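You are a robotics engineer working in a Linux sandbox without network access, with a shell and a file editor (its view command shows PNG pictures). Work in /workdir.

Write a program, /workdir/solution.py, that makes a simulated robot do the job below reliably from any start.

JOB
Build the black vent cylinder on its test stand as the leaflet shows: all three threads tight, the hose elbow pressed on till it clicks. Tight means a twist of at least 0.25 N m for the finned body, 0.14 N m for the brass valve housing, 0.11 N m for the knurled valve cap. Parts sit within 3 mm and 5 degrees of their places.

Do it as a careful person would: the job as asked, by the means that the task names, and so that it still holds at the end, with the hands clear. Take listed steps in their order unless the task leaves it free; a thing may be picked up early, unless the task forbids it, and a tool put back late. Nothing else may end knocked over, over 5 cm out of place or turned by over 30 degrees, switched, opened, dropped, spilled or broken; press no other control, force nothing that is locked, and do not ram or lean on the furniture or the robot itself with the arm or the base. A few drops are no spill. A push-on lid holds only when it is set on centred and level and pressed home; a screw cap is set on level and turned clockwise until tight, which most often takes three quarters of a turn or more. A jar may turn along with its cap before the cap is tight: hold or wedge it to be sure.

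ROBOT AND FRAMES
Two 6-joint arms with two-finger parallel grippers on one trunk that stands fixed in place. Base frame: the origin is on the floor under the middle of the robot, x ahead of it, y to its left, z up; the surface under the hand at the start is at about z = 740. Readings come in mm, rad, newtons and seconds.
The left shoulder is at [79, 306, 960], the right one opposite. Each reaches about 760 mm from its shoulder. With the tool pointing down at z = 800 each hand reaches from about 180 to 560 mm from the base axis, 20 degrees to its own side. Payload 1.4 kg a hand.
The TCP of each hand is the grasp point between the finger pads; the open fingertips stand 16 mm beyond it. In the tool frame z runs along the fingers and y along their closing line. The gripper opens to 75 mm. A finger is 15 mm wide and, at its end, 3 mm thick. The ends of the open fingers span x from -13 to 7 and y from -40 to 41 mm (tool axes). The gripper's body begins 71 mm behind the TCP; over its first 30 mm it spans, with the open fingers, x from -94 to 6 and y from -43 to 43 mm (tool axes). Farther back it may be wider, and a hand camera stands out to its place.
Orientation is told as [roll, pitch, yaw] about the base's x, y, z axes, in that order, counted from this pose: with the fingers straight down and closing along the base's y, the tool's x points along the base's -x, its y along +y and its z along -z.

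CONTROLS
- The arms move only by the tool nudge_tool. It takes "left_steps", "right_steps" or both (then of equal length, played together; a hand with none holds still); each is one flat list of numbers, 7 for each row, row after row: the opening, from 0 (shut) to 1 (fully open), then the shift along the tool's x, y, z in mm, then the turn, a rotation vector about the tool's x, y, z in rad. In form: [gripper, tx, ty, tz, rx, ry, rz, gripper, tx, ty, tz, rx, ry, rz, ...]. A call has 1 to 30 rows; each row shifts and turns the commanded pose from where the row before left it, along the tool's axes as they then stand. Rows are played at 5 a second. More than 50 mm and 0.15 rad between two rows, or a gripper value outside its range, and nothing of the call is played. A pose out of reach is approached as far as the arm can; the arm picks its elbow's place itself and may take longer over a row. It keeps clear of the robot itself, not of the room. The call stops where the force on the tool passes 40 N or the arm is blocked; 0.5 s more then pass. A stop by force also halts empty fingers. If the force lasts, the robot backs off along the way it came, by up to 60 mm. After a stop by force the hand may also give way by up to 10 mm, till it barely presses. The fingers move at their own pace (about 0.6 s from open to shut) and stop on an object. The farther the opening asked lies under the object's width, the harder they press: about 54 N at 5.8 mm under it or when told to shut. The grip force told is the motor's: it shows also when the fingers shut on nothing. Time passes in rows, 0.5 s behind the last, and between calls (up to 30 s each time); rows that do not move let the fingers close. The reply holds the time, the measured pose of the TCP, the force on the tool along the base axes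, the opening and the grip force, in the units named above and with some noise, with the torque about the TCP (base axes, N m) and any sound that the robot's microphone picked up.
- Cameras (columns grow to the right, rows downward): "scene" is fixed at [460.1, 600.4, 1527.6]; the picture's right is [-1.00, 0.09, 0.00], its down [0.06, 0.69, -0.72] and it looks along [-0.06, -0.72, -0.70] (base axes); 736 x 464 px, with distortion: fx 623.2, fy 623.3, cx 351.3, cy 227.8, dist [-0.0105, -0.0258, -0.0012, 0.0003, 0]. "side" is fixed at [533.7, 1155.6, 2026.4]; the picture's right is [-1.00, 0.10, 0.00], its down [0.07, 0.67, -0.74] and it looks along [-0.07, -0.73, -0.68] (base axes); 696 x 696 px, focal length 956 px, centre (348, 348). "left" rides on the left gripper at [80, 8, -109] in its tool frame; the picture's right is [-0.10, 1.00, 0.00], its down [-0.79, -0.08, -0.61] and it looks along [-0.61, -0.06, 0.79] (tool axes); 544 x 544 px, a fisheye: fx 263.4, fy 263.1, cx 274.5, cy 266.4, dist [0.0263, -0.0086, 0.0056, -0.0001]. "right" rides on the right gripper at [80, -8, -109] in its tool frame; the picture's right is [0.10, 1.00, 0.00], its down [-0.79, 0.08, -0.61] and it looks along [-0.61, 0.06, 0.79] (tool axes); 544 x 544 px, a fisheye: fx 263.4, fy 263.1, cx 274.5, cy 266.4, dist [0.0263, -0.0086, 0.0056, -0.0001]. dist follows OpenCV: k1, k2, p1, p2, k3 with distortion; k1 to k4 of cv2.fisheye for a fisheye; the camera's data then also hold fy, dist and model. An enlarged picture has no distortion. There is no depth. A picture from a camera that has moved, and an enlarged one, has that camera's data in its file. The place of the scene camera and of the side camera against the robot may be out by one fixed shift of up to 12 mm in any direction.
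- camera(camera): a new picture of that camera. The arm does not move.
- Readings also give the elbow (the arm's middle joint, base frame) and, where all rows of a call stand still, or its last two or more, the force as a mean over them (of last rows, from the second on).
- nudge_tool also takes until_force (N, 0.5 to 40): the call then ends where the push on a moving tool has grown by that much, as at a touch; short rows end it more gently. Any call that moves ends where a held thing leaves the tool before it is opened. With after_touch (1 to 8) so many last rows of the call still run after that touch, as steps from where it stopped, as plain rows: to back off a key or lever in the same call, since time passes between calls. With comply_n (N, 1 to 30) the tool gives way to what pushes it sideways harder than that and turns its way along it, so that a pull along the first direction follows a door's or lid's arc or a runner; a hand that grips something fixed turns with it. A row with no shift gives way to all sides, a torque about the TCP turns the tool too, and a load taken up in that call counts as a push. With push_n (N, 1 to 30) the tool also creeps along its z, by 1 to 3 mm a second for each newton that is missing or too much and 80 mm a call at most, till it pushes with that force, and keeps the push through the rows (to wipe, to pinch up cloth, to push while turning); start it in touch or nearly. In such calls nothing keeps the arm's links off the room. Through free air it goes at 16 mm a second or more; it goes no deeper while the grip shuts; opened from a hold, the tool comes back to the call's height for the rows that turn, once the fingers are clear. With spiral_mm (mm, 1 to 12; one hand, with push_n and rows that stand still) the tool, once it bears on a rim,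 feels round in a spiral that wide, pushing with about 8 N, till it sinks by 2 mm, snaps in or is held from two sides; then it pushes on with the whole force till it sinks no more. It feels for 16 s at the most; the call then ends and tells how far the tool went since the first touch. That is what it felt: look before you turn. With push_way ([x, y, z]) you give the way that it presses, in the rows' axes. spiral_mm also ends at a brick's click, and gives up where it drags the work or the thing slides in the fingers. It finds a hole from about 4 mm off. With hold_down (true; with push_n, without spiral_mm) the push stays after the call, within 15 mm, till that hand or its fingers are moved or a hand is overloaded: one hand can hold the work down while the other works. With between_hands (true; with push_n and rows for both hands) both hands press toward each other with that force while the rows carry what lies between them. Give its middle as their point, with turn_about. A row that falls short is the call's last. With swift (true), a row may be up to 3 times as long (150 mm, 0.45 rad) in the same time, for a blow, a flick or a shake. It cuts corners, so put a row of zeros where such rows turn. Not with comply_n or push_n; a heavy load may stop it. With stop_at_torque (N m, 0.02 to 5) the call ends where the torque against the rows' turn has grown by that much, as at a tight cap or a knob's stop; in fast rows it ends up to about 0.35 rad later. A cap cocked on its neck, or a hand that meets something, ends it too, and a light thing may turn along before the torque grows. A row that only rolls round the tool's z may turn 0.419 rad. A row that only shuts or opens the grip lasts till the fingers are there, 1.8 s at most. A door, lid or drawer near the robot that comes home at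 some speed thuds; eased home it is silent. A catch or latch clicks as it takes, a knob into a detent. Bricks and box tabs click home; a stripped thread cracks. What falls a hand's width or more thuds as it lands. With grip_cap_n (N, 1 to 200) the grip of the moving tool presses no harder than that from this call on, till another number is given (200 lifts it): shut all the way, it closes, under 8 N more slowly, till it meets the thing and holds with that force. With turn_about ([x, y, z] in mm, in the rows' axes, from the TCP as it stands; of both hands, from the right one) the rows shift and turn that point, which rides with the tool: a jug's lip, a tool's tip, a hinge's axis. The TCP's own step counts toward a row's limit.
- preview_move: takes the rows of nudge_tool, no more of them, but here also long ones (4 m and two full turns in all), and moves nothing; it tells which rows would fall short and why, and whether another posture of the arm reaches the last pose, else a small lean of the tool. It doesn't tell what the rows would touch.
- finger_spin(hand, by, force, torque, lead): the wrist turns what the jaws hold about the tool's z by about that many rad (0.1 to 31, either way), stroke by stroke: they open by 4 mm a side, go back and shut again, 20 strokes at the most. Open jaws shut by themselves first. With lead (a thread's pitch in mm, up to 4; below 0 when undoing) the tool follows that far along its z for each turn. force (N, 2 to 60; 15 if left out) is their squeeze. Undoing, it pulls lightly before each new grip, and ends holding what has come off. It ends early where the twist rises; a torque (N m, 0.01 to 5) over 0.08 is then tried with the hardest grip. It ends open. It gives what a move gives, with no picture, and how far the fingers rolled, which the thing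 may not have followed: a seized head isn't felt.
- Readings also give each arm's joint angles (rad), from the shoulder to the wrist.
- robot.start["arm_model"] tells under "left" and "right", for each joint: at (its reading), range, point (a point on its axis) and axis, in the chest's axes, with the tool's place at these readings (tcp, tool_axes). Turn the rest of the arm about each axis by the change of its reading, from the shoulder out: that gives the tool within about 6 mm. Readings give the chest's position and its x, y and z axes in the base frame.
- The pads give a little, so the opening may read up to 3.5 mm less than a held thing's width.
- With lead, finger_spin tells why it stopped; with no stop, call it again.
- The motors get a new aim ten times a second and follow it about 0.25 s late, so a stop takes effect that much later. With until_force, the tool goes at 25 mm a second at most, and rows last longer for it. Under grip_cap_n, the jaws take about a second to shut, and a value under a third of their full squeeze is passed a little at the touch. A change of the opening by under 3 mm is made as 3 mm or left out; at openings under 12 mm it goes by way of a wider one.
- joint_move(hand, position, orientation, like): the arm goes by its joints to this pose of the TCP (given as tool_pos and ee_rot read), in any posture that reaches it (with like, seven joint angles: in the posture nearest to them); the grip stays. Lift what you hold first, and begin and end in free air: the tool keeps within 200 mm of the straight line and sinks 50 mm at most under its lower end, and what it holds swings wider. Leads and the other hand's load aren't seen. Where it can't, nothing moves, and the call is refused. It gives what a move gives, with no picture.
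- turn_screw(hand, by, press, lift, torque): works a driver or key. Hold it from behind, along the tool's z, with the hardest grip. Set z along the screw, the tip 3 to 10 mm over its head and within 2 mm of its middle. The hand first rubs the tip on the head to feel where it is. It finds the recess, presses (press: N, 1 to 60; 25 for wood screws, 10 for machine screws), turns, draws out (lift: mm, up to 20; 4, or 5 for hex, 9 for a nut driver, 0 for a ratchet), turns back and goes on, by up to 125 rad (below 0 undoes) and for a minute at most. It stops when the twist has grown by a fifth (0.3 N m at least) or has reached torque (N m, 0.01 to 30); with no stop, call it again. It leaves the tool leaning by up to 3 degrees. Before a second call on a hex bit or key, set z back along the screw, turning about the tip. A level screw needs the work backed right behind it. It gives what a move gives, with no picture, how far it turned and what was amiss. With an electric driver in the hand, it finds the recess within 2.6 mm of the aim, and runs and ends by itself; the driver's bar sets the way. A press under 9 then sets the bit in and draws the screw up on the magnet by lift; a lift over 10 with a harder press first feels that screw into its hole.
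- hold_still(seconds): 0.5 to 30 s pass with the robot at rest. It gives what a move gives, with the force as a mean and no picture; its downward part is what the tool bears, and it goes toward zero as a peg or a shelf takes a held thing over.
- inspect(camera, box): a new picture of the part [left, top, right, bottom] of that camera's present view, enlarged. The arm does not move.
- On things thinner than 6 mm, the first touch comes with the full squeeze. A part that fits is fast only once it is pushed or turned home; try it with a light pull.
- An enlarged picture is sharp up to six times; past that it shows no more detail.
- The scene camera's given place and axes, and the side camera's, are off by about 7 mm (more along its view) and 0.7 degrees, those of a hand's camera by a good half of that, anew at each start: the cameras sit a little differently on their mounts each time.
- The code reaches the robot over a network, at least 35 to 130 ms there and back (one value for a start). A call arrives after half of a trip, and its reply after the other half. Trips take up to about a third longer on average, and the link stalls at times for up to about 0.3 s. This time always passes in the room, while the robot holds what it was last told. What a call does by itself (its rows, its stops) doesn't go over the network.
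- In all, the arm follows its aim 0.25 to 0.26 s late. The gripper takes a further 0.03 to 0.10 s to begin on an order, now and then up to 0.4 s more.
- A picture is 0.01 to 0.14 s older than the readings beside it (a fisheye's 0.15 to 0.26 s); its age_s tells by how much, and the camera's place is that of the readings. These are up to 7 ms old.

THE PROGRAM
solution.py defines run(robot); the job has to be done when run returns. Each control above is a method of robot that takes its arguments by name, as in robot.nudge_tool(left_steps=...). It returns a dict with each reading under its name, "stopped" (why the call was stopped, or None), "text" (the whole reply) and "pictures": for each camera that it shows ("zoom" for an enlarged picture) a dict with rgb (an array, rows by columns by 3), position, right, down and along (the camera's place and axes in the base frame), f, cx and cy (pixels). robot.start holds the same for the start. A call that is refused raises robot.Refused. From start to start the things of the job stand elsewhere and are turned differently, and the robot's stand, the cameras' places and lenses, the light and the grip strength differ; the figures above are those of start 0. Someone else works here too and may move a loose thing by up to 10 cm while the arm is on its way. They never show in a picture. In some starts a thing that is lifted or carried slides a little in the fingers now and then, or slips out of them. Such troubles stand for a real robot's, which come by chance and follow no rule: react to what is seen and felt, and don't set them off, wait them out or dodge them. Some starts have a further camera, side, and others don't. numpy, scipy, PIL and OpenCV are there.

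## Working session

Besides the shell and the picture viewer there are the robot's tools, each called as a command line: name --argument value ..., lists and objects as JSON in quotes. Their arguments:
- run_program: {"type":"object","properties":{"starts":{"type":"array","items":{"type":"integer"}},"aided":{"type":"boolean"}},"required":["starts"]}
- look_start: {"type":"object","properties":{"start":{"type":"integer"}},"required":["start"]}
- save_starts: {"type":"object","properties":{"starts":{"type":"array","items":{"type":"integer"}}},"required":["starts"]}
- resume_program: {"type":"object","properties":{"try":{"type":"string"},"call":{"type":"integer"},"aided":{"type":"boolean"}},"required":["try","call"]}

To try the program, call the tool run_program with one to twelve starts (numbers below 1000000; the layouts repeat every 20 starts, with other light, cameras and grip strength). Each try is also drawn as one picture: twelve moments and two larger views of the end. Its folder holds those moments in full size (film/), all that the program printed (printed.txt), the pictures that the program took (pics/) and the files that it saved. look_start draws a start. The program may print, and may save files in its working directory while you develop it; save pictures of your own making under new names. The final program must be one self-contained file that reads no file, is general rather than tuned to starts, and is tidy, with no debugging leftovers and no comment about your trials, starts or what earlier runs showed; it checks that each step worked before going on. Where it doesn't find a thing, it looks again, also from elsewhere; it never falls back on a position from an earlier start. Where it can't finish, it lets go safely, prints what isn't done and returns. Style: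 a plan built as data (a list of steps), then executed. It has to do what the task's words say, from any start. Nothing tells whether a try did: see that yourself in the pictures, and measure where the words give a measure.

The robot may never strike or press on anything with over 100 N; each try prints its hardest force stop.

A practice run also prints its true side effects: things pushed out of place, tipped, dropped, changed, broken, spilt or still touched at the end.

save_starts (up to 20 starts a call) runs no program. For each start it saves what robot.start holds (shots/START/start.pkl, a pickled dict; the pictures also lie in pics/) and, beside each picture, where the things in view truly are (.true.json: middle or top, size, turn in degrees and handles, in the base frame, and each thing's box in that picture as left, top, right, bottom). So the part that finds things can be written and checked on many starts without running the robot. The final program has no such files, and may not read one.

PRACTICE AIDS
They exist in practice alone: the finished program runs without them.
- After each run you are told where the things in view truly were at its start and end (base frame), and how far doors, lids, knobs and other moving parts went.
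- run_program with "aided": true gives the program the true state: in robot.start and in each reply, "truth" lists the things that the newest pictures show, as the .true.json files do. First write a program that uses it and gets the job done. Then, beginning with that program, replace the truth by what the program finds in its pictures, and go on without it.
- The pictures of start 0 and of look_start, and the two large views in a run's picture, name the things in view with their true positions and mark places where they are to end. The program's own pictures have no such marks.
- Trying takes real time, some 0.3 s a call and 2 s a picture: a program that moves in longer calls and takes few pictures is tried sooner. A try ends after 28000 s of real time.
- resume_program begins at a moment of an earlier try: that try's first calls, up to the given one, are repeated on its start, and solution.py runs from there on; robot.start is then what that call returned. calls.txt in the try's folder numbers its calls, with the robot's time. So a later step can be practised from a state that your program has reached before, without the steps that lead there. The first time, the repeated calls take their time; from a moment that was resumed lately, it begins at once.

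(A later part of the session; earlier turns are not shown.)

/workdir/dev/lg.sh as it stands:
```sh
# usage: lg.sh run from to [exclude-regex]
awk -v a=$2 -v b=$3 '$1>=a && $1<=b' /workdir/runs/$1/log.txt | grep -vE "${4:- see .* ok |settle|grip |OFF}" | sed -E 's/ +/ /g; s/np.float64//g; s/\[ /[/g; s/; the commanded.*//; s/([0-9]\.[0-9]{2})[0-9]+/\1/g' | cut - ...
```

```bash
cd /workdir; grep -E "see housing|plan_strokes|slide_stand|>> (mount|screw|set_)|TROUBLE in (mount|rec)" runs/041_start57/log.txt | awk '$1>140 && $1<906' | sed -E 's/ +/ /g' | cut -c1-140; sh dev/lg.sh 041_start57 293 520 | grep -v "out of reach" | head -40; ls runs/041_start57/film
```

```text
 144 79 see housing left ok q=0.83 sh=1.00 d2=0 w2=0 [ 0.3 0.4 -0.7 -0.2 -0.1 -0.3] err [ 0.9 -2.6 -0.1]
 147 79 >> slide_stand (array([510.4, 150.3, 740. ]), array([460.4, 100.3, 740. ]))
 181 132 < slide_stand [463.5 100.9 740. ]
 189 137 see housing left ok q=0.82 sh=1.00 d2=1 w2=2 [ 0.6 1.3 -1.1 -0.2 -0.1 -0.3] err [ 1. -2.7 -0.1]
 192 137 >> mount sleeve cpu 21
 198 137 see housing left ok q=0.81 sh=1.00 d2=1 w2=2 [ 0.8 1.4 -1. -0.2 -0.1 -0.3] err [ 1.3 -2.8 -0.1]
 227 173 TROUBLE in mount the fingers missed the sleeve
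 233 188 TROUBLE in recover the right arm did not arrive
 234 190 >> mount sleeve cpu 27
 239 190 see housing left ok q=0.82 sh=1.00 d2=1 w2=1 [ 0.7 0.7 -1. -0.2 -0.1 -0.3] err [ 1.3 -2.8 -0.1]
 252 204 TROUBLE in mount the sleeve is no longer where it was
 257 215 >> mount sleeve cpu 33
 263 216 see housing left ok q=0.82 sh=1.00 d2=1 w2=2 [ 0.7 1.3 -1.1 -0.2 -0.1 -0.4] err [ 1.3 -2.9 -0.1]
 303 258 TROUBLE in mount the right arm did not arrive
 305 265 >> set_down 
 327 284 >> mount sleeve cpu 41
 335 290 see housing left NO q=0.04 sh=1.00 d2=0 w2=0 [-0.3 -0.1 -0.4 0.1 -0. -0. ] err [-12. 53.9 4.4]
 336 290 see housing scene NO q=0.03 sh=1.00 d2=0 w2=0 [ 0.3 -0. -0. -0. 0. -0. ] err [-12. 53.9 4.4]
 337 290 see housing side NO q=0.02 sh=1.00 d2=0 w2=0 [ 0.1 0.2 -0.1 0. -0. -0. ] err [-12. 53.9 4.4]
 371 290 see housing side NO q=0.30 sh=1.00 d2=2 w2=2 [ 2.4 0.6 -10.4 -2.9 4.3 -4.6] err [ 4.1 0.4 -0.6]
 402 290 see housing right ok q=0.69 sh=1.00 d2=25 w2=10 [ 2.2 6.5 -1.5 -12.7 2.8 13.6] err [-0.6 -4.6 -0.1]
 403 290 see housing scene ok q=0.76 sh=1.00 d2=5 w2=2 [-0.8 -1.2 -2.3 -3.9 -2.2 2. ] err [ 0.2 -4.6 -0.6]
 404 290 see housing side ok q=0.61 sh=1.00 d2=1 w2=0 [ 0.6 -0.6 0.1 0.1 0.6 -0.3] err [ 0.3 -4.1 -0.3]
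 405 290 see housing left ok q=0.77 sh=1.00 d2=1 w2=0 [ 0.2 0.7 -0.1 -0.2 0.3 0.3] err [ 0.6 -4.1 -0.1]
 506 387 >> mount washer cpu 54
 514 398 see housing left ok q=0.77 sh=1.00 d2=1 w2=1 [ 1.2 0.5 -0.6 -0.1 0.3 0.2] err [ 0.7 -3.8 -0.5]
 611 470 >> mount body cpu 60
 618 480 see housing left ok q=0.77 sh=1.00 d2=0 w2=0 [ 0.7 0.2 -0.5 -0. 0.3 0.1] err [ 0.5 -3.6 -0.5]
 705 544 >> screw body cpu 67
 711 554 see housing left ok q=0.78 sh=1.00 d2=0 w2=0 [ 0.5 -0. 0. 0.2 0.4 0.1] err [ 0.5 -3.5 -0.5]
 714 554 < plan_strokes left [ 0.3 -1.4 0.6 0.3]
 874 777 >> mount housing cpu 72
 880 789 see housing left NO q=0.26 sh=1.00 d2=1 w2=1 [ 1.4 -0.1 0.4 0.3 -0.4 0.2] err [-0.5 -3.8 0. ]
 881 789 see housing right NO q=0.41 sh=1.00 d2=10 w2=5 [-0.7 1.1 2.9 -0.7 1.5 -1. ] err [-0.5 -3.8 0. ]
 882 789 see housing scene NO q=0.25 sh=1.00 d2=1 w2=1 [-0.2 0.4 -0.1 0.1 -0.5 -0.4] err [-0.5 -3.8 0. ]
 883 789 see housing side NO q=0.44 sh=0.98 d2=5 w2=4 [ 0.8 -0.1 -0.3 -0.5 -0.8 -1.7] err [-0.5 -3.8 0. ]
 902 789 see housing scene ok q=0.78 sh=0.98 d2=14 w2=5 [ 0.1 -2. -8.5 -13.3 -10.5 3.6] err [ 1.4 -4.9 -0.4]
 903 789 see housing side ok q=0.69 sh=0.97 d2=2 w2=1 [ 0.2 -0.6 0.6 -0.1 2.2 -2.2] err [ 1.5 -4.4 -0.7]
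 904 789 see housing left ok q=0.79 sh=1.00 d2=1 w2=1 [ 0.8 0.4 -0.6 0.5 0.7 0.6] err [ 1.4 -4.2 -0.8]
 905 789 see housing right ok q=0.63 sh=1.00 d2=1 w2=0 [-0.1 0.5 0.8 0.2 -0.1 0. ] err [ 1.6 -4.2 -0.7]
 302 254 < pick [48.6 -0. 49.2] lean 48.4 roll -0.1 w 52.1 meant [29.6 -0. 37.7]
 303 258 TROUBLE in mount the right arm did not arrive
 303 258 >> recover 
 305 265 >> put_back 
 305 265 >> set_down 
 314 275 see sleeve scene NO q=0.37 sh=0.27 d2=0 w2=0 [0.3 0.4 -0.3 -0.1 -0.2 0.2] err [1.6 -3.1 0.2]
 324 284 see sleeve scene NO q=0.54 sh=0.34 d2=1 w2=1 [-0.7 1.6 -1.3 0.6 0.3 -0.3] err [1. -4. 0.]
 327 284 >> mount sleeve cpu 41
 335 290 see housing left NO q=0.04 sh=1.00 d2=0 w2=0 [-0.3 -0.1 -0.4 0.1 -0. -0. ] err [-12. 53.9 4.4]
 336 290 see housing scene NO q=0.03 sh=1.00 d2=0 w2=0 [0.3 -0. -0. -0. 0. -0. ] err [-12. 53.9 4.4]
 337 290 see housing side NO q=0.02 sh=1.00 d2=0 w2=0 [0.1 0.2 -0.1 0. -0. -0. ] err [-12. 53.9 4.4]
 371 290 see housing side NO q=0.30 sh=1.00 d2=2 w2=2 [2.4 0.6 -10.4 -2.9 4.3 -4.6] err [4.1 0.4 -0.6]
 371 290 < suppose housing side [363.8 83.9 753.9] [0.9 -0.5 0. ] 0.00
 405 290 < suppose housing right [384.1 82.7 753.9] [-0.5 -0.9 0. ] 0.98
 405 290 FIND housing True [385.8 85.2 760.3] [-0.5 -0.8 -0.3] err [0.6 -4.1 -0.1] cpu 5.7
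 405 290 >> close_on ('left', 'sleeve', 'lean 0.30 r 317 w 54')
 430 334 < pick [11.7 0. 47.8] lean 17.2 roll -0.0 w 52.7 meant [11.3 -0. 47.8]
 442 344 < watch [2.2 -2.3 92.6] tilt [-0.5 0.1] guide [0. 0.] in hand [11.7 0. 47.8] lean 17.3 roll -0.0 w 52.7
 457 354 < watch [0.7 -1. 69.8] tilt [0.1 0.1] guide [0. 0.] in hand [11.6 0. 47.9] lean 17.3 roll -0.0 w 52.7
 473 364 < watch [1.3 -0.2 63.8] tilt [-0.1 -0.1] guide [0. 0.] in hand [11.7 0. 47.9] lean 17.3 roll 0.0 w 52.7
 474 366 < press ((2.5), 0.0) [0.5 0.8 61.6] tilt [0.1 0.1] F [1.5 -0.9 -1.5]
 475 367 < press ((2.5), 0) [0.1 0.8 59.3] tilt [-0.1 0. ] F [0.6 -1.1 -2.6]
 476 368 < press ((2.5), 0) [-0.1 0.7 57.1] tilt [-0.1 -0. ] F [-7.8 3. -3.7]
 477 369 < press ((2.88), 0) [0.5 0.4 57.1] tilt [-0.1 0. ] F [-0.2 0.4 -1.2]
 478 370 < press ((2.87), 1.5) [-1.1 0.7 50.7] tilt [0.5 -0.1] F [-3.2 0.6 -1.6]
 479 372 < press ((8.0), 0.5) [-0. 0.1 44.3] tilt [-0.1 0. ] F [0. 0. -1.4]
 480 373 < press ((8.0), 0) [0.4 0.5 39. ] tilt [-0.3 -0.1] F [-0.3 -0.9 -1.5]
 481 374 < press ((8.0), 0) [0.4 -0.3 33.5] tilt [-0.1 -0.1] F [0.1 0.3 -1.2]
 482 376 < press ((8.0), 0) [0.2 0. 27.7] tilt [0. 0.1] F [0.3 0.1 -1.5]
 483 377 < press ((5.15), 0) [0.4 0.3 24.7] tilt [-0. 0.1] F [0. -0.4 -0.7]
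 484 378 < press ((2.5), 0) [0.4 0.3 24.7] tilt [-0. 0.1] F [0.5 -0.9 -0.5]
 485 379 < press ((2.5), 1.5) [-1.1 0.4 21.1] tilt [0.2 0. ] F [2.7 -0.9 -0.5]
 494 380 < watch [-1.2 -0.2 20.8] tilt [0.1 0.1] guide [0. 0.] in hand [11.7 0. 47.7] lean 17.3 roll 0.0 w 52.7
 506 387 < seated sleeve [-0.5 0.1 19. ] [-0. 0.1]
 506 387 >> mount washer cpu 54
 517 398 >> close_on ('left', 'washer', 'lean 0.30 r 473 w 53')
00_0s.png
01_39s.png
02_109s.png
03_170s.png
04_243s.png
05_466s.png
06_574s.png
07_789s.png
08_977s.png
09_1204s.png
10_1643s.png
11_1799s.png
```

run_program --starts '[118,105,57,47,61,62,64,65,68,71,72,76]' --aided true

```text
start 118: the program crashed; ended at 1435 s after 2100 calls; force stops 0; side effects: vent sleeve on the floor; picture: runs/043_start118/film.png
truly, at the start (base frame, mm): vent test stand middle [560.0, 209.0, 770.0], turned -95.0 degrees; vent sleeve middle [389.0, 134.0, 776.0], turned 127.0 degrees; sealing washer middle [540.0, 328.0, 764.0], turned 150.0 degrees; valve poppet middle [463.0, 35.0, 753.0], turned -34.0 degrees; valve spring middle [425.0, -100.0, 751.0], turned -10.0 degrees; finned body middle [331.0, 277.0, 801.0], turned -115.0 degrees; brass valve housing middle [695.0, -38.0, 759.0], turned 30.0 degrees; knurled valve cap middle [485.0, -228.0, 757.0], turned -27.0 degrees; hose elbow middle [646.0, -189.0, 751.0], turned -150.0 degrees; washer rest middle [540.0, 328.0, 753.0], turned -120.0 degrees; valve parts board middle [545.0, -105.0, 753.0], turned -90.0 degrees
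truly, at the end (base frame, mm): vent test stand middle [506.0, 145.0, 770.0], turned -93.0 degrees; sealing washer middle [540.0, 328.0, 764.0], turned 150.0 degrees; valve poppet middle [463.0, 35.0, 753.0], turned -34.0 degrees; valve spring middle [425.0, -100.0, 751.0], turned -10.0 degrees; finned body middle [331.0, 277.0, 801.0], turned -115.0 degrees; brass valve housing middle [695.0, -38.0, 759.0], turned 30.0 degrees; knurled valve cap middle [485.0, -228.0, 757.0], turned -27.0 degrees; hose elbow middle [646.0, -189.0, 751.0], turned -150.0 degrees; washer rest middle [540.0, 328.0, 753.0], turned -120.0 degrees; black coax plug middle [520.0, 597.0, 747.0], turned -90.0 degrees; valve parts board middle [545.0, -105.0, 753.0], turned -90.0 degrees; black coax plug middle [520.0, 653.0, 747.0], turned -90.0 degrees; black coax lead middle [635.0, 624.0, 743.0]; white coax plug middle [520.0, 687.0, 747.0], turned -90.0 degrees
ing.kind.postures(fallen), least)
    ~~~~~~~~~^^^^^^^^^^^^^^^^^^^^^^^^^^^^^^^^^^^^^^^^^^^^^^^^^^
  File "/workdir/dev/debug.py", line 12, in <lambda>
    old=getattr(cls,name);setattr(cls,name,lambda *a,**k:f(old,*a,**k))
                                                         ~^^^^^^^^^^^^
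  File "/workdir/dev/debug.py", line 47, in _
    t0=time.process_time();old(self,thing,*a,**k);ok=thing.known;t=S['truth'].get(thing.name)
                           ~~~^^^^^^^^^^^^^^^^^^^
  File "/workdir/dev/main.py", line 1207, in find
    clearness, enough = guess(), .95 if upright(thing.pose()) else 1.1
                        ~~~~~^^
  File "/workdir/dev/debug.py", line 57, in f
    try: r=old(*a,**k)
           ~~~^^^^^^^^
  File "/workdir/dev/main.py", line 1170, in suppose
    results = [self.sight(thing, camera)]
               ~~~~~~~~~~^^^^^^^^^^^^^^^
  File "/workdir/dev/debug.py", line 12, in <lambda>
    old=getattr(cls,name);setattr(cls,name,lambda *a,**k:f(old,*a,**k))
                                                         ~^^^^^^^^^^^^
  File "/workdir/dev/debug.py", line 161, in _
    r=old(self,thing,camera)
  File "/workdir/dev/debug.py", line 12, in <lambda>
    old=getattr(cls,name);setattr(cls,name,lambda *a,**k:f(old,*a,**k))
                                                         ~^^^^^^^^^^^^
  File "/workdir/dev/debug.py", line 29, in _
    S['last']=None;M0c=camera.T;self.rest();M0,H=self.bearing_on(thing,camera);C=H@self.kalman.P@H.T;ok=old(self,thing,camera)
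                                                                                                        ~~~^^^^^^^^^^^^^^^^^^^
  File "/workdir/dev/main.py", line 1101, in sight
    view = self.zoom(camera, pixels, 3 * np.sqrt(np.diag(shift @ spread[:3, :3] @ shift.T)) + 12)
  File "/workdir/dev/main.py", line 1080, in zoom
    return View(self.call("inspect", camera=camera.name, box=box.ravel().tolist())["pictures"]["zoom"], camera)
                ~~~~~~~~~^^^^^^^^^^^^^^^^^^^^^^^^^^^^^^^^^^^^^^^^^^^^^^^^^^^^^^^^^
  File "/workdir/dev/debug.py", line 12, in <lambda>
    old=getattr(cls,name);setattr(cls,name,lambda *a,**k:f(old,*a,**k))
                                                         ~^^^^^^^^^^^^
  File "/workdir/dev/debug.py", line 138, in _
    if S['own']>S.get('cap',2400) or os.path.exists('/workdir/tmp/STOP'): raise RuntimeError('dev cap')
                                                                          ^^^^^^^^^^^^^^^^^^^^^^^^^^^^^
RuntimeError: dev cap

start 105: the program ran to its end; ended at 685 s after 874 calls; force stops 0; side effects: none; picture: runs/043_start105/film.png
truly, at the start (base frame, mm): vent test stand middle [367.0, 144.0, 770.0], turned 85.0 degrees; vent sleeve middle [531.0, 97.0, 776.0], turned 13.0 degrees; sealing washer middle [362.0, 294.0, 764.0], turned -146.0 degrees; valve poppet middle [458.0, 63.0, 753.0], turned -139.0 degrees; valve spring middle [554.0, -171.0, 751.0], turned 112.0 degrees; finned body middle [223.0, 202.0, 801.0], turned -37.0 degrees; brass valve housing middle [504.0, 223.0, 759.0], turned 146.0 degrees; knurled valve cap middle [557.0, -48.0, 757.0], turned 160.0 degrees; hose elbow middle [554.0, -218.0, 751.0], turned 84.0 degrees; washer rest middle [362.0, 294.0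, 753.0], turned -56.0 degrees; valve parts board middle [445.0, -155.0, 753.0], turned -90.0 degrees; black coax plug middle [419.0, 547.0, 747.0], turned -90.0 degrees
truly, at the end (base frame, mm): vent test stand middle [367.0, 144.0, 770.0], turned 85.0 degrees; vent sleeve middle [367.0, 144.0, 796.0], turned 12.0 degrees; sealing washer middle [366.0, 144.0, 820.0], turned -178.0 degrees; valve poppet middle [458.0, 63.0, 753.0], turned -139.0 degrees; valve spring middle [554.0, -171.0, 751.0], turned 112.0 degrees; finned body middle [367.0, 144.0, 883.0], turned -41.0 degrees; brass valve housing middle [572.0, 187.0, 752.0], turned 89.0 degrees; knurled valve cap middle [557.0, -48.0, 757.0], turned 160.0 degrees; hose elbow middle [554.0, -218.0, 751.0], turned 84.0 degrees; washer rest middle [362.0, 294.0, 753.0], turned -56.0 degrees; valve parts board middle [445.0, -155.0, 753.0], turned -90.0 degrees; black coax plug middle [419.0, 547.0, 747.0], turned -90.0 degrees; black coax plug middle [420.0, 603.0, 747.0], turned -90.0 degrees; white coax plug middle [420.0, 637.0, 747.0], turned -90.0 degrees
screw in the brass housing: dev drop
screw in the brass housing: the fingers missed the housing
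screw in the brass housing: the fingers missed the housing
screw in the brass housing: the fingers missed the housing
screw in the brass housing: the fingers missed the housing
screw in the brass housing: the fingers missed the housing
screw in the brass housing: the fingers missed the housing
Not done: screw in the brass housing; drop in the poppet, head down; set the spring over the poppet; screw on the knurled cap; press on the hose elbow till it clicks; clear the hands
cpu 80

start 57: the program ran to its end; ended at 1536 s after 1550 calls; force stops 0; side effects: none; picture: runs/043_start57/film.png
truly, at the start (base frame, mm): vent test stand middle [507.0, 154.0, 770.0], turned -24.0 degrees; vent sleeve middle [238.0, 321.0, 776.0], turned 143.0 degrees; sealing washer middle [523.0, 300.0, 764.0], turned -149.0 degrees; valve poppet middle [558.0, -137.0, 753.0], turned -146.0 degrees; valve spring middle [431.0, -233.0, 751.0], turned 76.0 degrees; finned body middle [337.0, 262.0, 801.0], turned 42.0 degrees; brass valve housing middle [363.0, 132.0, 759.0], turned 97.0 degrees; knurled valve cap middle [495.0, -231.0, 757.0], turned 157.0 degrees; hose elbow middle [373.0, 17.0, 751.0], turned -151.0 degrees; washer rest middle [523.0, 300.0, 753.0], turned -59.0 degrees; valve parts board middle [445.0, -105.0, 753.0], turned -90.0 degrees
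truly, at the end (base frame, mm): vent test stand middle [462.0, 106.0, 770.0], turned -23.0 degrees; vent sleeve middle [463.0, 106.0, 796.0], turned 46.0 degrees; sealing washer middle [462.0, 107.0, 820.0], turned 178.0 degrees; valve poppet middle [462.0, 107.0, 972.0], turned -139.0 degrees; valve spring middle [462.0, 107.0, 976.0], turned 105.0 degrees; finned body middle [463.0, 106.0, 883.0], turned 31.0 degrees; brass valve housing middle [463.0, 106.0, 954.0], turned 117.0 degrees; knurled valve cap middle [463.0, 106.0, 984.0], turned -140.0 degrees; hose elbow middle [470.0, 103.0, 1003.0], turned -23.0 degrees; washer rest middle [522.0, 300.0, 753.0], turned -59.0 degrees; valve parts board middle [445.0, -105.0, 753.0], turned -90.0 degrees; black coax plug middle [420.0, 597.0, 747.0], turned -90.0 degrees
The vent cylinder is built.
cpu 93

start 47: the program ran to its end; ended at 1406 s after 1504 calls; force stops 0; side effects: none; picture: runs/043_start47/film.png
truly, at the start (base frame, mm): vent test stand middle [344.0, 128.0, 770.0], turned -169.0 degrees; vent sleeve middle [301.0, 334.0, 776.0], turned -4.0 degrees; sealing washer middle [511.0, 436.0, 764.0], turned 178.0 degrees; valve poppet middle [562.0, 93.0, 753.0], turned 1.0 degrees; valve spring middle [528.0, -76.0, 751.0], turned -49.0 degrees; finned body middle [439.0, 256.0, 801.0], turned -79.0 degrees; brass valve housing middle [454.0, 149.0, 759.0], turned 175.0 degrees; knurled valve cap middle [560.0, -163.0, 757.0], turned -164.0 degrees; hose elbow middle [462.0, -227.0, 751.0], turned 165.0 degrees; valve parts board middle [445.0, -105.0, 753.0], turned -90.0 degrees; washer rest middle [511.0, 436.0, 753.0], turned -92.0 degrees; vent leaflet middle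 [729.0, 143.0, 873.0], turned -84.0 degrees; black coax plug middle [420.0, 597.0, 747.0], turned -90.0 degrees
truly, at the end (base frame, mm): vent test stand middle [344.0, 128.0, 770.0], turned -169.0 degrees; vent sleeve middle [344.0, 128.0, 796.0], turned -94.0 degrees; sealing washer middle [345.0, 128.0, 820.0], turned 88.0 degrees; valve poppet middle [344.0, 128.0, 972.0], turned -18.0 degrees; valve spring middle [344.0, 128.0, 976.0], turned 10.0 degrees; finned body middle [344.0, 128.0, 883.0], turned -127.0 degrees; brass valve housing middle [344.0, 128.0, 954.0], turned -162.0 degrees; knurled valve cap middle [344.0, 128.0, 984.0], turned -106.0 degrees; hose elbow middle [336.0, 127.0, 1003.0], turned -170.0 degrees; washer rest middle [510.0, 436.0, 753.0], turned -92.0 degrees; valve parts board middle [445.0, -105.0, 753.0], turned -90.0 degrees; black coax plug middle [420.0, 597.0, 747.0], turned -90.0 degrees
screw in the brass housing: the fingers have no hold on the housing
The vent cylinder is built.
cpu 91

start 61: the program ran to its end; ended at 1384 s after 1504 calls; force stops 0; side effects: none; picture: runs/043_start61/film.png
truly, at the start (base frame, mm): vent test stand middle [503.0, -128.0, 770.0], turned -144.0 degrees; vent sleeve middle [526.0, 24.0, 776.0], turned -47.0 degrees; sealing washer middle [647.0, 86.0, 764.0], turned 119.0 degrees; valve poppet middle [439.0, -325.0, 753.0], turned 8.0 degrees; valve spring middle [466.0, -46.0, 751.0], turned 107.0 degrees; finned body middle [643.0, -156.0, 801.0], turned -165.0 degrees; brass valve housing middle [435.0, 10.0, 759.0], turned 135.0 degrees; knurled valve cap middle [336.0, -131.0, 757.0], turned -111.0 degrees; hose elbow middle [426.0, -377.0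, 751.0], turned 1.0 degrees; valve parts board middle [382.0, -247.0, 753.0], turned -135.0 degrees; washer rest middle [647.0, 86.0, 753.0], turned -151.0 degrees
truly, at the end (base frame, mm): vent test stand middle [503.0, -128.0, 770.0], turned -144.0 degrees; vent sleeve middle [503.0, -128.0, 796.0], turned -64.0 degrees; sealing washer middle [503.0, -128.0, 820.0], turned 86.0 degrees; valve poppet middle [504.0, -128.0, 972.0], turned 35.0 degrees; valve spring middle [504.0, -128.0, 976.0], turned 137.0 degrees; finned body middle [503.0, -128.0, 883.0], turned -149.0 degrees; brass valve housing middle [503.0, -128.0, 954.0], turned 165.0 degrees; knurled valve cap middle [503.0, -128.0, 984.0], turned -111.0 degrees; hose elbow middle [497.0, -133.0, 1003.0], turned -145.0 degrees; valve parts board middle [382.0, -247.0, 753.0], turned -135.0 degrees
The vent cylinder is built.
cpu 93

start 62: the program ran to its end; ended at 1411 s after 1520 calls; force stops 0; side effects: none; picture: runs/043_start62/film.png
truly, at the start (base frame, mm): vent test stand middle [472.0, -117.0, 770.0], turned 89.0 degrees; vent sleeve middle [467.0, 103.0, 776.0], turned -104.0 degrees; sealing washer middle [568.0, 77.0, 764.0], turned 180.0 degrees; valve poppet middle [465.0, -36.0, 753.0], turned -163.0 degrees; valve spring middle [613.0, -320.0, 751.0], turned 174.0 degrees; finned body middle [588.0, -74.0, 801.0], turned -151.0 degrees; brass valve housing middle [491.0, 37.0, 759.0], turned 173.0 degrees; knurled valve cap middle [610.0, -281.0, 757.0], turned 124.0 degrees; hose elbow middle [376.0, -292.0, 751.0], turned -154.0 degrees; black coax plug middle [469.0, 397.0, 747.0], turned -90.0 degrees; black coax plug middle [469.0, 453.0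, 747.0], turned -90.0 degrees; white coax plug middle [469.0, 487.0, 747.0], turned -90.0 degrees; white coax plug middle [469.0, 543.0, 747.0], turned -90.0 degrees; valve parts board middle [495.0, -305.0, 753.0], turned -90.0 degrees; black coax lead middle [585.0, 424.0, 743.0]; white coax lead middle [585.0, 514.0, 743.0]
truly, at the end (base frame, mm): vent test stand middle [472.0, -118.0, 770.0], turned 89.0 degrees; vent sleeve middle [473.0, -118.0, 796.0], turned -128.0 degrees; sealing washer middle [472.0, -117.0, 820.0], turned 141.0 degrees; valve poppet middle [473.0, -118.0, 972.0], turned -120.0 degrees; valve spring middle [473.0, -118.0, 976.0], turned 141.0 degrees; finned body middle [473.0, -118.0, 883.0], turned -148.0 degrees; brass valve housing middle [473.0, -118.0, 954.0], turned 174.0 degrees; knurled valve cap middle [473.0, -118.0, 984.0], turned -178.0 degrees; hose elbow middle [473.0, -110.0, 1003.0], turned 89.0 degrees; black coax plug middle [469.0, 397.0, 747.0], turned -90.0 degrees; valve parts board middle [495.0, -305.0, 753.0], turned -90.0 degrees; black coax plug middle [469.0, 453.0, 747.0], turned -90.0 degrees; white coax plug middle [469.0, 487.0, 747.0], turned -90.0 degrees; black coax lead middle [585.0, 424.0, 743.0]; white coax lead middle [585.0, 514.0, 743.0]
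The vent cylinder is built.
cpu 97

start 64: the program ran to its end; ended at 1467 s after 1526 calls; force stops 0; side effects: none; picture: runs/043_start64/film.png
truly, at the start (base frame, mm): vent test stand middle [679.0, -103.0, 770.0], turned -120.0 degrees; vent sleeve middle [534.0, -57.0, 776.0], turned 58.0 degrees; sealing washer middle [734.0, 190.0, 764.0], turned 151.0 degrees; valve poppet middle [361.0, -97.0, 753.0], turned -158.0 degrees; valve spring middle [436.0, -64.0, 751.0], turned 2.0 degrees; finned body middle [477.0, 36.0, 801.0], turned -39.0 degrees; brass valve housing middle [339.0, -153.0, 759.0], turned 116.0 degrees; knurled valve cap middle [489.0, -305.0, 757.0], turned 155.0 degrees; hose elbow middle [421.0, -328.0, 751.0], turned -142.0 degrees; valve parts board middle [382.0, -247.0, 753.0], turned -135.0 degrees
truly, at the end (base frame, mm): vent test stand middle [507.0, -124.0, 770.0], turned -127.0 degrees; vent sleeve middle [507.0, -125.0, 796.0], turned 40.0 degrees; sealing washer middle [507.0, -125.0, 820.0], turned 119.0 degrees; valve poppet middle [507.0, -125.0, 972.0], turned -168.0 degrees; valve spring middle [507.0, -125.0, 976.0], turned -26.0 degrees; finned body middle [507.0, -125.0, 883.0], turned -31.0 degrees; brass valve housing middle [507.0, -125.0, 954.0], turned 166.0 degrees; knurled valve cap middle [507.0, -125.0, 984.0], turned -159.0 degrees; hose elbow middle [502.0, -131.0, 1003.0], turned -127.0 degrees; valve parts board middle [382.0, -247.0, 753.0], turned -135.0 degrees
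The vent cylinder is built.
cpu 92

start 65: the program ran to its end; ended at 1231 s after 1286 calls; force stops 0; side effects: none; picture: runs/043_start65/film.png
truly, at the start (base frame, mm): vent test stand middle [367.0, 144.0, 770.0], turned 85.0 degrees; vent sleeve middle [531.0, 97.0, 776.0], turned 13.0 degrees; sealing washer middle [362.0, 294.0, 764.0], turned -146.0 degrees; valve poppet middle [458.0, 63.0, 753.0], turned -139.0 degrees; valve spring middle [554.0, -171.0, 751.0], turned 112.0 degrees; finned body middle [223.0, 202.0, 801.0], turned -37.0 degrees; brass valve housing middle [504.0, 223.0, 759.0], turned 146.0 degrees; knurled valve cap middle [557.0, -48.0, 757.0], turned 160.0 degrees; hose elbow middle [554.0, -218.0, 751.0], turned 84.0 degrees; washer rest middle [362.0, 294.0, 753.0], turned -56.0 degrees; valve parts board middle [445.0, -155.0, 753.0], turned -90.0 degrees
truly, at the end (base frame, mm): vent test stand middle [367.0, 144.0, 770.0], turned 85.0 degrees; vent sleeve middle [367.0, 145.0, 796.0], turned 10.0 degrees; sealing washer middle [367.0, 145.0, 820.0], turned -179.0 degrees; valve poppet middle [367.0, 145.0, 972.0], turned -171.0 degrees; valve spring middle [367.0, 145.0, 976.0], turned 144.0 degrees; finned body middle [367.0, 145.0, 883.0], turned -50.0 degrees; brass valve housing middle [367.0, 145.0, 954.0], turned 179.0 degrees; knurled valve cap middle [367.0, 145.0, 984.0], turned -155.0 degrees; hose elbow middle [368.0, 153.0, 1003.0], turned 85.0 degrees; washer rest middle [362.0, 293.0, 753.0], turned -56.0 degrees; valve parts board middle [445.0, -155.0, 753.0], turned -90.0 degrees; black coax plug middle [419.0, 547.0, 747.0], turned -90.0 degrees; black coax plug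 middle [420.0, 603.0, 747.0], turned -90.0 degrees; white coax plug middle [420.0, 637.0, 747.0], turned -90.0 degrees
The vent cylinder is built.
cpu 90

start 68: the program ran to its end; ended at 1192 s after 1248 calls; force stops 0; side effects: none; picture: runs/043_start68/film.png
truly, at the start (base frame, mm): vent test stand middle [479.0, 200.0, 770.0], turned -68.0 degrees; vent sleeve middle [236.0, 128.0, 776.0], turned 76.0 degrees; sealing washer middle [428.0, 409.0, 764.0], turned 172.0 degrees; valve poppet middle [345.0, 125.0, 753.0], turned 107.0 degrees; valve spring middle [543.0, -168.0, 751.0], turned 155.0 degrees; finned body middle [430.0, 510.0, 801.0], turned -128.0 degrees; brass valve housing middle [546.0, 4.0, 759.0], turned 115.0 degrees; knurled valve cap middle [449.0, 63.0, 757.0], turned -31.0 degrees; hose elbow middle [312.0, 37.0, 751.0], turned -158.0 degrees; washer rest middle [428.0, 409.0, 753.0], turned -98.0 degrees; valve parts board middle [445.0, -105.0, 753.0], turned -90.0 degrees; vent leaflet middle [708.0, 112.0, 873.0], turned -83.0 degrees; black coax plug middle [420.0, 597.0, 747.0], turned -90.0 degrees
truly, at the end (base frame, mm): vent test stand middle [421.0, 161.0, 770.0], turned -68.0 degrees; vent sleeve middle [422.0, 161.0, 796.0], turned -32.0 degrees; sealing washer middle [421.0, 161.0, 820.0], turned -161.0 degrees; valve poppet middle [421.0, 161.0, 972.0], turned 78.0 degrees; valve spring middle [421.0, 161.0, 976.0], turned -174.0 degrees; finned body middle [422.0, 161.0, 883.0], turned -148.0 degrees; brass valve housing middle [422.0, 161.0, 954.0], turned 120.0 degrees; knurled valve cap middle [422.0, 161.0, 984.0], turned -16.0 degrees; hose elbow middle [425.0, 153.0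, 1003.0], turned -69.0 degrees; washer rest middle [428.0, 409.0, 753.0], turned -98.0 degrees; valve parts board middle [445.0, -105.0, 753.0], turned -90.0 degrees; black coax plug middle [420.0, 597.0, 747.0], turned -90.0 degrees
The vent cylinder is built.
cpu 82

start 71: the program ran to its end; ended at 1295 s after 1395 calls; force stops 0; side effects: none; picture: runs/043_start71/film.png
truly, at the start (base frame, mm): vent test stand middle [484.0, 294.0, 770.0], turned -103.0 degrees; vent sleeve middle [417.0, 512.0, 776.0], turned 56.0 degrees; sealing washer middle [301.0, 598.0, 764.0], turned -167.0 degrees; valve poppet middle [492.0, 393.0, 753.0], turned 28.0 degrees; valve spring middle [559.0, 142.0, 751.0], turned -151.0 degrees; finned body middle [288.0, 411.0, 801.0], turned 70.0 degrees; brass valve housing middle [546.0, 480.0, 759.0], turned -163.0 degrees; knurled valve cap middle [323.0, 161.0, 757.0], turned -137.0 degrees; hose elbow middle [554.0, 79.0, 751.0], turned 117.0 degrees; valve parts board middle [445.0, 95.0, 753.0], turned -90.0 degrees; washer rest middle [301.0, 598.0, 753.0], turned -77.0 degrees
truly, at the end (base frame, mm): vent test stand middle [379.0, 265.0, 770.0], turned -109.0 degrees; vent sleeve middle [379.0, 266.0, 796.0], turned 35.0 degrees; sealing washer middle [379.0, 266.0, 820.0], turned 128.0 degrees; valve poppet middle [380.0, 266.0, 972.0], turned 10.0 degrees; valve spring middle [380.0, 266.0, 976.0], turned -136.0 degrees; finned body middle [379.0, 266.0, 883.0], turned 45.0 degrees; brass valve housing middle [379.0, 266.0, 954.0], turned -1.0 degrees; knurled valve cap middle [379.0, 266.0, 984.0], turned -92.0 degrees; hose elbow middle [377.0, 258.0, 1003.0], turned -108.0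 degrees; valve parts board middle [445.0, 95.0, 753.0], turned -90.0 degrees; washer rest middle [301.0, 598.0, 753.0], turned -77.0 degrees
screw in the brass housing: the housing is no longer where it was
The vent cylinder is built.
cpu 102

start 72: the program ran to its end; ended at 2005 s after 2092 calls; force stops 0; side effects: none; picture: runs/043_start72/film.png
truly, at the start (base frame, mm): vent test stand middle [557.0, 191.0, 770.0], turned -121.0 degrees; vent sleeve middle [407.0, 338.0, 776.0], turned -32.0 degrees; sealing washer middle [418.0, 463.0, 764.0], turned -166.0 degrees; valve poppet middle [381.0, 127.0, 753.0], turned -100.0 degrees; valve spring middle [413.0, 69.0, 751.0], turned 89.0 degrees; finned body middle [580.0, 436.0, 801.0], turned -49.0 degrees; brass valve housing middle [618.0, 11.0, 759.0], turned -54.0 degrees; knurled valve cap middle [411.0, 218.0, 757.0], turned 88.0 degrees; hose elbow middle [549.0, -176.0, 751.0], turned 15.0 degrees; washer rest middle [418.0, 463.0, 753.0], turned -76.0 degrees; valve parts board middle [495.0, -55.0, 753.0], turned -90.0 degrees
truly, at the end (base frame, mm): vent test stand middle [573.0, 110.0, 770.0], turned -115.0 degrees; vent sleeve middle [573.0, 110.0, 796.0], turned -53.0 degrees; sealing washer middle [573.0, 110.0, 820.0], turned 146.0 degrees; valve poppet middle [574.0, 110.0, 972.0], turned -114.0 degrees; valve spring middle [574.0, 110.0, 976.0], turned 109.0 degrees; finned body middle [573.0, 110.0, 883.0], turned -67.0 degrees; brass valve housing middle [573.0, 110.0, 954.0], turned -61.0 degrees; knurled valve cap middle [573.0, 110.0, 984.0], turned 133.0 degrees; hose elbow middle [569.0, 103.0, 1004.0], turned -117.0 degrees; washer rest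 middle [418.0, 463.0, 753.0], turned -76.0 degrees; valve parts board middle [495.0, -55.0, 753.0], turned -90.0 degrees
slide the sleeve over the pipe: the stand is no longer where it was
press on the hose elbow till it clicks: the elbow did not click
press on the hose elbow till it clicks: the elbow did not click
press on the hose elbow till it clicks: the elbow did not click
press on the hose elbow till it clicks: the elbow did not click
press on the hose elbow till it clicks: the elbow did not click
press on the hose elbow till it clicks: the elbow did not click
press on the hose elbow till it clicks: the elbow did not click
Not done: press on the hose elbow till it clicks; clear the hands
cpu 142

start 76: the program ran to its end; ended at 1283 s after 1330 calls; force stops 0; side effects: none; picture: runs/043_start76/film.png
truly, at the start (base frame, mm): vent test stand middle [511.0, -44.0, 770.0], turned 8.0 degrees; vent sleeve middle [685.0, 335.0, 776.0], turned -157.0 degrees; sealing washer middle [436.0, 347.0, 764.0], turned 160.0 degrees; valve poppet middle [578.0, -234.0, 753.0], turned 24.0 degrees; valve spring middle [370.0, -169.0, 751.0], turned -53.0 degrees; finned body middle [409.0, 192.0, 801.0], turned -102.0 degrees; brass valve housing middle [446.0, 93.0, 759.0], turned -142.0 degrees; knurled valve cap middle [574.0, 124.0, 757.0], turned -75.0 degrees; hose elbow middle [387.0, -116.0, 751.0], turned 81.0 degrees; valve parts board middle [495.0, -205.0, 753.0], turned -90.0 degrees; washer rest middle [436.0, 347.0, 753.0], turned -110.0 degrees; vent leaflet middle [718.0, -30.0, 873.0], turned -92.0 degrees; black coax plug middle [469.0, 497.0, 747.0], turned -90.0 degrees
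truly, at the end (base frame, mm): vent test stand middle [391.0, -22.0, 770.0], turned 5.0 degrees; vent sleeve middle [392.0, -22.0, 796.0], turned 150.0 degrees; sealing washer middle [392.0, -22.0, 820.0], turned 107.0 degrees; valve poppet middle [391.0, -22.0, 972.0], turned 69.0 degrees; valve spring middle [392.0, -22.0, 976.0], turned -24.0 degrees; finned body middle [392.0, -22.0, 883.0], turned -119.0 degrees; brass valve housing middle [392.0, -22.0, 954.0], turned -140.0 degrees; knurled valve cap middle [392.0, -22.0, 984.0], turned -78.0 degrees; hose elbow middle [400.0, -21.0, 1003.0], turned 4.0 degrees; washer rest middle [435.0, 347.0, 753.0], turned -110.0 degrees; valve parts board middle [495.0, -205.0, 753.0], turned -90.0 degrees; black coax plug middle [469.0, 497.0, 747.0], turned -90.0 degrees; black coax plug middle [469.0, 553.0, 747.0], turned -90.0 degrees; white coax plug middle [470.0, 587.0, 747.0], turned -90.0 degrees
The vent cylinder is built.
cpu 87
```

```bash
cd /workdir; grep -E "TROUBLE in (mount|press_home)|>> (mount|screw|press|slide|close_on|set_a)|heard|< slide" runs/043_start72/log.txt | sed -E 's/ +/ /g' | cut -c1-150
```

```text
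 292 146 >> slide_stand (array([565.4, 189.3, 740. ]), array([485.4, 139.3, 740. ]))
 292 146 >> close_on ('left', 'stand', 'lean 0.30 r 515 w 39')
 322 185 < slide_stand [486.6 141.5 740. ]
 333 190 >> mount sleeve cpu 46
 342 190 >> close_on ('left', 'sleeve', 'lean 0.30 r 356 w 54')
 370 222 TROUBLE in mount the stand is no longer where it was
 396 254 >> mount sleeve cpu 51
 415 259 >> close_on ('left', 'sleeve', 'lean 0.50 r 323 w 54')
 504 336 >> mount washer cpu 61
 515 347 >> close_on ('left', 'washer', 'lean 0.50 r 400 w 53')
 593 410 >> mount body cpu 65
 603 420 >> close_on ('left', 'body', 'lean 0.65 r 544 w 58')
 678 483 >> screw body cpu 70
 926 791 >> mount housing cpu 76
 935 803 >> close_on ('left', 'housing', 'lean 0.75 r 634 w 26')
1014 869 >> screw housing cpu 83
1211 1121 >> mount poppet cpu 88
1219 1132 >> close_on ('left', 'poppet', 'lean 0.75 r 370 w 5')
1302 1198 >> mount spring cpu 96
1309 1209 >> close_on ('left', 'spring', 'lean 0.80 r 426 w 10')
1388 1275 >> mount cap cpu 103
1394 1285 >> close_on ('left', 'cap', 'lean 0.80 r 367 w 26')
1482 1352 >> screw cap cpu 111
1662 1592 >> mount elbow cpu 117
1669 1603 >> set_aside elbow
1669 1603 >> close_on ('right', 'elbow', 'lean 0.20 r 507 w 32')
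1721 1662 >> close_on ('left', 'elbow', 'lean 0.80 r 400 w 32')
1803 1724 >> press_home elbow cpu 127
1808 1735 >> close_on ('left', 'elbow', 'lean 0.85 r 554 w 32')
1836 1764 TROUBLE in press_home the elbow did not click
1838 1770 >> mount elbow cpu 128
1848 1771 >> press_home elbow cpu 129
1850 1771 >> close_on ('left', 'elbow', 'lean 0.85 r 554 w 32')
1879 1804 TROUBLE in press_home the elbow did not click
1881 1810 >> mount elbow cpu 130
1891 1811 >> press_home elbow cpu 131
1893 1811 >> close_on ('left', 'elbow', 'lean 0.85 r 554 w 32')
1921 1843 TROUBLE in press_home the elbow did not click
1923 1848 >> mount elbow cpu 132
1933 1850 >> press_home elbow cpu 133
1935 1850 >> close_on ('left', 'elbow', 'lean 0.85 r 554 w 32')
1964 1882 TROUBLE in press_home the elbow did not click
1966 1888 >> mount elbow cpu 135
1976 1890 >> press_home elbow cpu 136
1978 1890 >> close_on ('left', 'elbow', 'lean 0.85 r 554 w 32')
2006 1921 TROUBLE in press_home the elbow did not click
2008 1927 >> mount elbow cpu 137
2018 1928 >> press_home elbow cpu 138
2020 1928 >> close_on ('left', 'elbow', 'lean 0.85 r 554 w 32')
2049 1961 TROUBLE in press_home the elbow did not click
2051 1966 >> mount elbow cpu 140
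2061 1968 >> press_home elbow cpu 141
2063 1968 >> close_on ('left', 'elbow', 'lean 0.80 r 553 w 32')
2090 1999 TROUBLE in press_home the elbow did not click
```

```bash
cd /workdir; sh dev/lg.sh 043_start105 520 700 "OFF|see (st|cap|elb|pop|spr)|0.00$" | head -70
```

```text
 527 436 see sleeve scene ok q=0.95 sh=0.46 d2=3 w2=1 [-1.2 -0.6 0.4 -0.2 0.3 -0.2] err [-3.5 0.7 -0.5]
 528 436 see sleeve left ok q=0.96 sh=0.39 d2=2 w2=1 [-1.2 0.3 -0.6 0.4 0.1 0.2] err [-3.7 0.5 -0.5]
 529 436 see sleeve right ok q=0.87 sh=0.73 d2=3 w2=1 [-2.2 -0.1 -0.9 0.2 -0.1 -0. ] err [-3.7 0.3 -0.5]
 530 436 see body scene ok q=0.67 sh=1.00 d2=0 w2=1 [-0.3 -0.3 -2.2 0.1 -0.2 -0.2] err [-3.6 0.5 -0.3]
 531 436 see body side ok q=0.51 sh=0.73 d2=0 w2=0 [0. -0.2 -0.8 0.2 -0.1 -0. ] err [-3.6 0.5 -0.3]
 532 436 see body left ok q=0.60 sh=1.00 d2=9 w2=2 [-0.1 -0.4 -1.4 0.6 1.2 -1. ] err [-3.8 0.5 -0. ]
 533 436 see body right ok q=0.66 sh=0.66 d2=2 w2=0 [-0.3 -0.4 0.4 0.3 -0.1 0.1] err [-3.6 0.6 -0.2]
 533 436 < seated body [0.1 0.1 62.3] [0.4 -0.3]
 533 436 >> mount housing cpu 44
 539 446 see housing left ok q=0.85 sh=1.00 d2=1 w2=1 [0.6 0.9 -0.6 -0.6 0. -0.3] err [-3.3 1.2 -0.1]
 542 446 >> close_on ('left', 'housing', 'lean 0.30 r 438 w 26')
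 546 453 see housing left ok q=0.91 sh=1.00 d2=2 w2=1 [-1. 1. -0.1 -0.7 -0.3 0.1] err [-3.3 0.7 -0.1]
 548 455 settle left 2 [-0.3 -0.8 -0.2 -0.2 0.3 -0. ]
 550 456 see housing left ok q=0.90 sh=1.00 d2=1 w2=1 [-0.7 0.6 -0.2 -0.6 -0.2 0.1] err [-3.4 0.5 -0.1]
 551 458 settle left 1 [-1.3 0.5 -1. -0.2 0.4 0.1]
 553 459 see housing left ok q=0.86 sh=1.00 d2=1 w2=1 [-0. 0.1 0.3 -0.6 -0.1 0.1] err [-3.4 0.5 -0.1]
 554 460 settle left 1 [-0.9 0. -0.3 0.2 0.2 -0. ]
 555 461 grip left 23.3
 558 464 see housing scene ok q=0.83 sh=0.29 d2=1 w2=0 [-1. 0.4 -0.1 0.1 -0.4 -0.2] err [-3.2 0.4 0.3]
 559 464 see housing left ok q=0.82 sh=0.85 d2=0 w2=0 [0. -0. -0.2 -0.5 -0.1 -0.1] err [-3.3 0.5 0.3]
 560 464 see housing right ok q=0.79 sh=0.28 d2=0 w2=1 [-0.7 0.4 -0.5 -0.1 0.1 0.6] err [-3.3 0.5 0.3]
 560 464 < pick [6.2 0. 28.2] lean 17.2 roll 0.1 w 23.3 meant [5.1 -0. 27.8]
 561 467 DROP housing travel [518.1 186.3 820.3]
 563 470 grip left 0.0
 564 470 lies ([574.0, 187.0, 752.0], [734.0, 770.0])
 564 470 TROUBLE in mount dev drop
 564 470 >> recover 
 566 475 >> mount housing cpu 46
 589 476 see housing scene ok q=0.82 sh=1.00 d2=0 w2=0 [0.2 0.7 2.9 -0.2 -1.4 -1.5] err [-2.5 -0. 0.1]
 590 476 see housing side ok q=0.76 sh=1.00 d2=0 w2=0 [-0.8 0.7 -0.2 -0.2 -0.2 0.1] err [-3. 0.2 -0.8]
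 591 476 see housing left ok q=0.69 sh=1.00 d2=1 w2=1 [0.7 1.4 -1.3 0.1 0. -0.2] err [-2.8 0.2 -0.2]
 592 476 see housing right ok q=0.77 sh=1.00 d2=0 w2=0 [-0.3 0. -0.9 -0. 0.1 0.2] err [-2.9 0.2 -0.3]
 592 476 < suppose housing scene [553.6 186.2 753.9] [1. 0. 0.] 1.06
 593 476 see housing scene ok q=0.57 sh=1.00 d2=0 w2=0 [-0.1 0.2 -0.7 0.2 -1.4 -1.6] err [-6.3 -0.7 2.1]
 594 476 see housing side NO q=0.50 sh=1.00 d2=1 w2=1 [-1.6 2.3 -0.2 0.2 0.5 0. ] err [-6.3 -0.7 2.1]
 595 476 see housing left ok q=0.51 sh=1.00 d2=1 w2=1 [1.1 -1.9 -1.2 -0.2 0. -0.1] err [-7.3 -0.2 0. ]
 596 476 see housing right NO q=0.49 sh=1.00 d2=1 w2=1 [-0.9 -0.3 -1.4 -0.2 -0.2 0.2] err [-7.3 -0.2 0. ]
 596 476 < suppose housing scene [586. 187.1 753.9] [-1. 0. 0.] 0.37
 597 476 see housing scene NO q=0.30 sh=1.00 d2=2 w2=1 [-4.1 -1.7 -6.2 -0.1 -1.7 -2.3] err [14.5 -0. 6.9]
 597 476 FIND housing True [552.2 186.5 751.7] [1. 0. 0.] err [-2.9 0.2 -0.3] cpu 3.5
 597 476 >> set_aside housing
 597 476 >> close_on ('left', 'housing', 'lean 1.76 r 496 w 26')
 601 490 see housing left ok q=0.80 sh=1.00 d2=5 w2=1 [-0.7 1.9 -0.2 -0.1 -0.2 0.1] err [-2.2 -0.2 0.2]
 603 492 settle left 2 [0.3 -1.3 1.1 -0.1 0.2 -0. ]
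 605 493 see housing left ok q=0.78 sh=1.00 d2=1 w2=0 [-0.8 0.3 -0.3 -0.1 -0.3 0. ] err [-2.2 -0.4 0.3]
 608 496 settle left 3 [0.7 -0.5 2.3 -0. -0.3 0. ]
 610 497 see housing left ok q=0.79 sh=1.00 d2=0 w2=0 [0. 0.2 -0.4 -0.1 -0.1 -0. ] err [-2.1 -0.4 0.4]
 611 498 settle left 1 [-0.2 0.2 -1. -0. -0. 0.1]
 612 500 grip left 29.2
 612 500 TROUBLE in close_on the fingers missed the housing
 612 500 TROUBLE in pick the fingers missed the housing
 612 500 TROUBLE in set_aside the fingers missed the housing
 612 500 TROUBLE in mount the fingers missed the housing
 612 500 >> recover 
 617 510 >> mount housing cpu 52
 640 511 see housing scene ok q=0.83 sh=1.00 d2=0 w2=0 [-0.1 0.8 3.2 -0.2 -1.4 -1.5] err [-2.6 -0.2 -0.1]
 641 511 see housing side ok q=0.77 sh=1.00 d2=0 w2=0 [-0.6 0.3 1. -0.3 -0.3 0. ] err [-2.9 -0. -0.6]
 642 511 see housing left ok q=0.70 sh=1.00 d2=0 w2=1 [0.3 0.9 -1.2 0. -0. -0.1] err [-2.8 -0.1 -0.4]
 643 511 see housing right ok q=0.76 sh=1.00 d2=0 w2=0 [-0.4 0.5 -0.3 -0. 0.1 0.2] err [-2.8 -0.1 -0.1]
 643 511 < suppose housing scene [553.6 186.2 753.9] [1. 0. 0.] 1.06
 644 511 see housing scene ok q=0.56 sh=1.00 d2=0 w2=0 [0.4 0.3 -1. 0.1 -1.5 -1.6] err [-6.2 -1. 2.2]
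 645 511 see housing side ok q=0.51 sh=1.00 d2=1 w2=0 [-1.7 2.2 0.6 0.2 0.3 0.1] err [-7.4 -0.4 -0.4]
 646 511 see housing left ok q=0.51 sh=1.00 d2=0 w2=1 [0.6 0.8 -1.6 0. 0.1 -0.1] err [-7.4 -0.4 -0.3]
 647 511 see housing right NO q=0.49 sh=1.00 d2=0 w2=1 [-1.2 0.8 -1.2 -0.2 -0.2 0.2] err [-7.4 -0.4 -0.3]
 647 511 < suppose housing scene [586. 186.3 753.9] [-1. 0. 0.] 0.55
 648 511 see housing scene NO q=0.28 sh=1.00 d2=2 w2=1 [-3.5 -0.1 -3. -1.1 -0.8 0.1] err [14.4 -0.8 6.9]
 648 511 FIND housing True [552.3 186.2 751.9] [1. 0. 0.] err [-2.8 -0.1 -0.1] cpu 3.5
 648 511 >> set_aside housing
 648 511 >> close_on ('left', 'housing', 'lean 1.76 r 496 w 26')
 652 524 see housing left ok q=0.79 sh=1.00 d2=3 w2=1 [-1.1 1.4 0.3 -0. -0.3 0.1] err [-2.2 -0.5 0.2]
```

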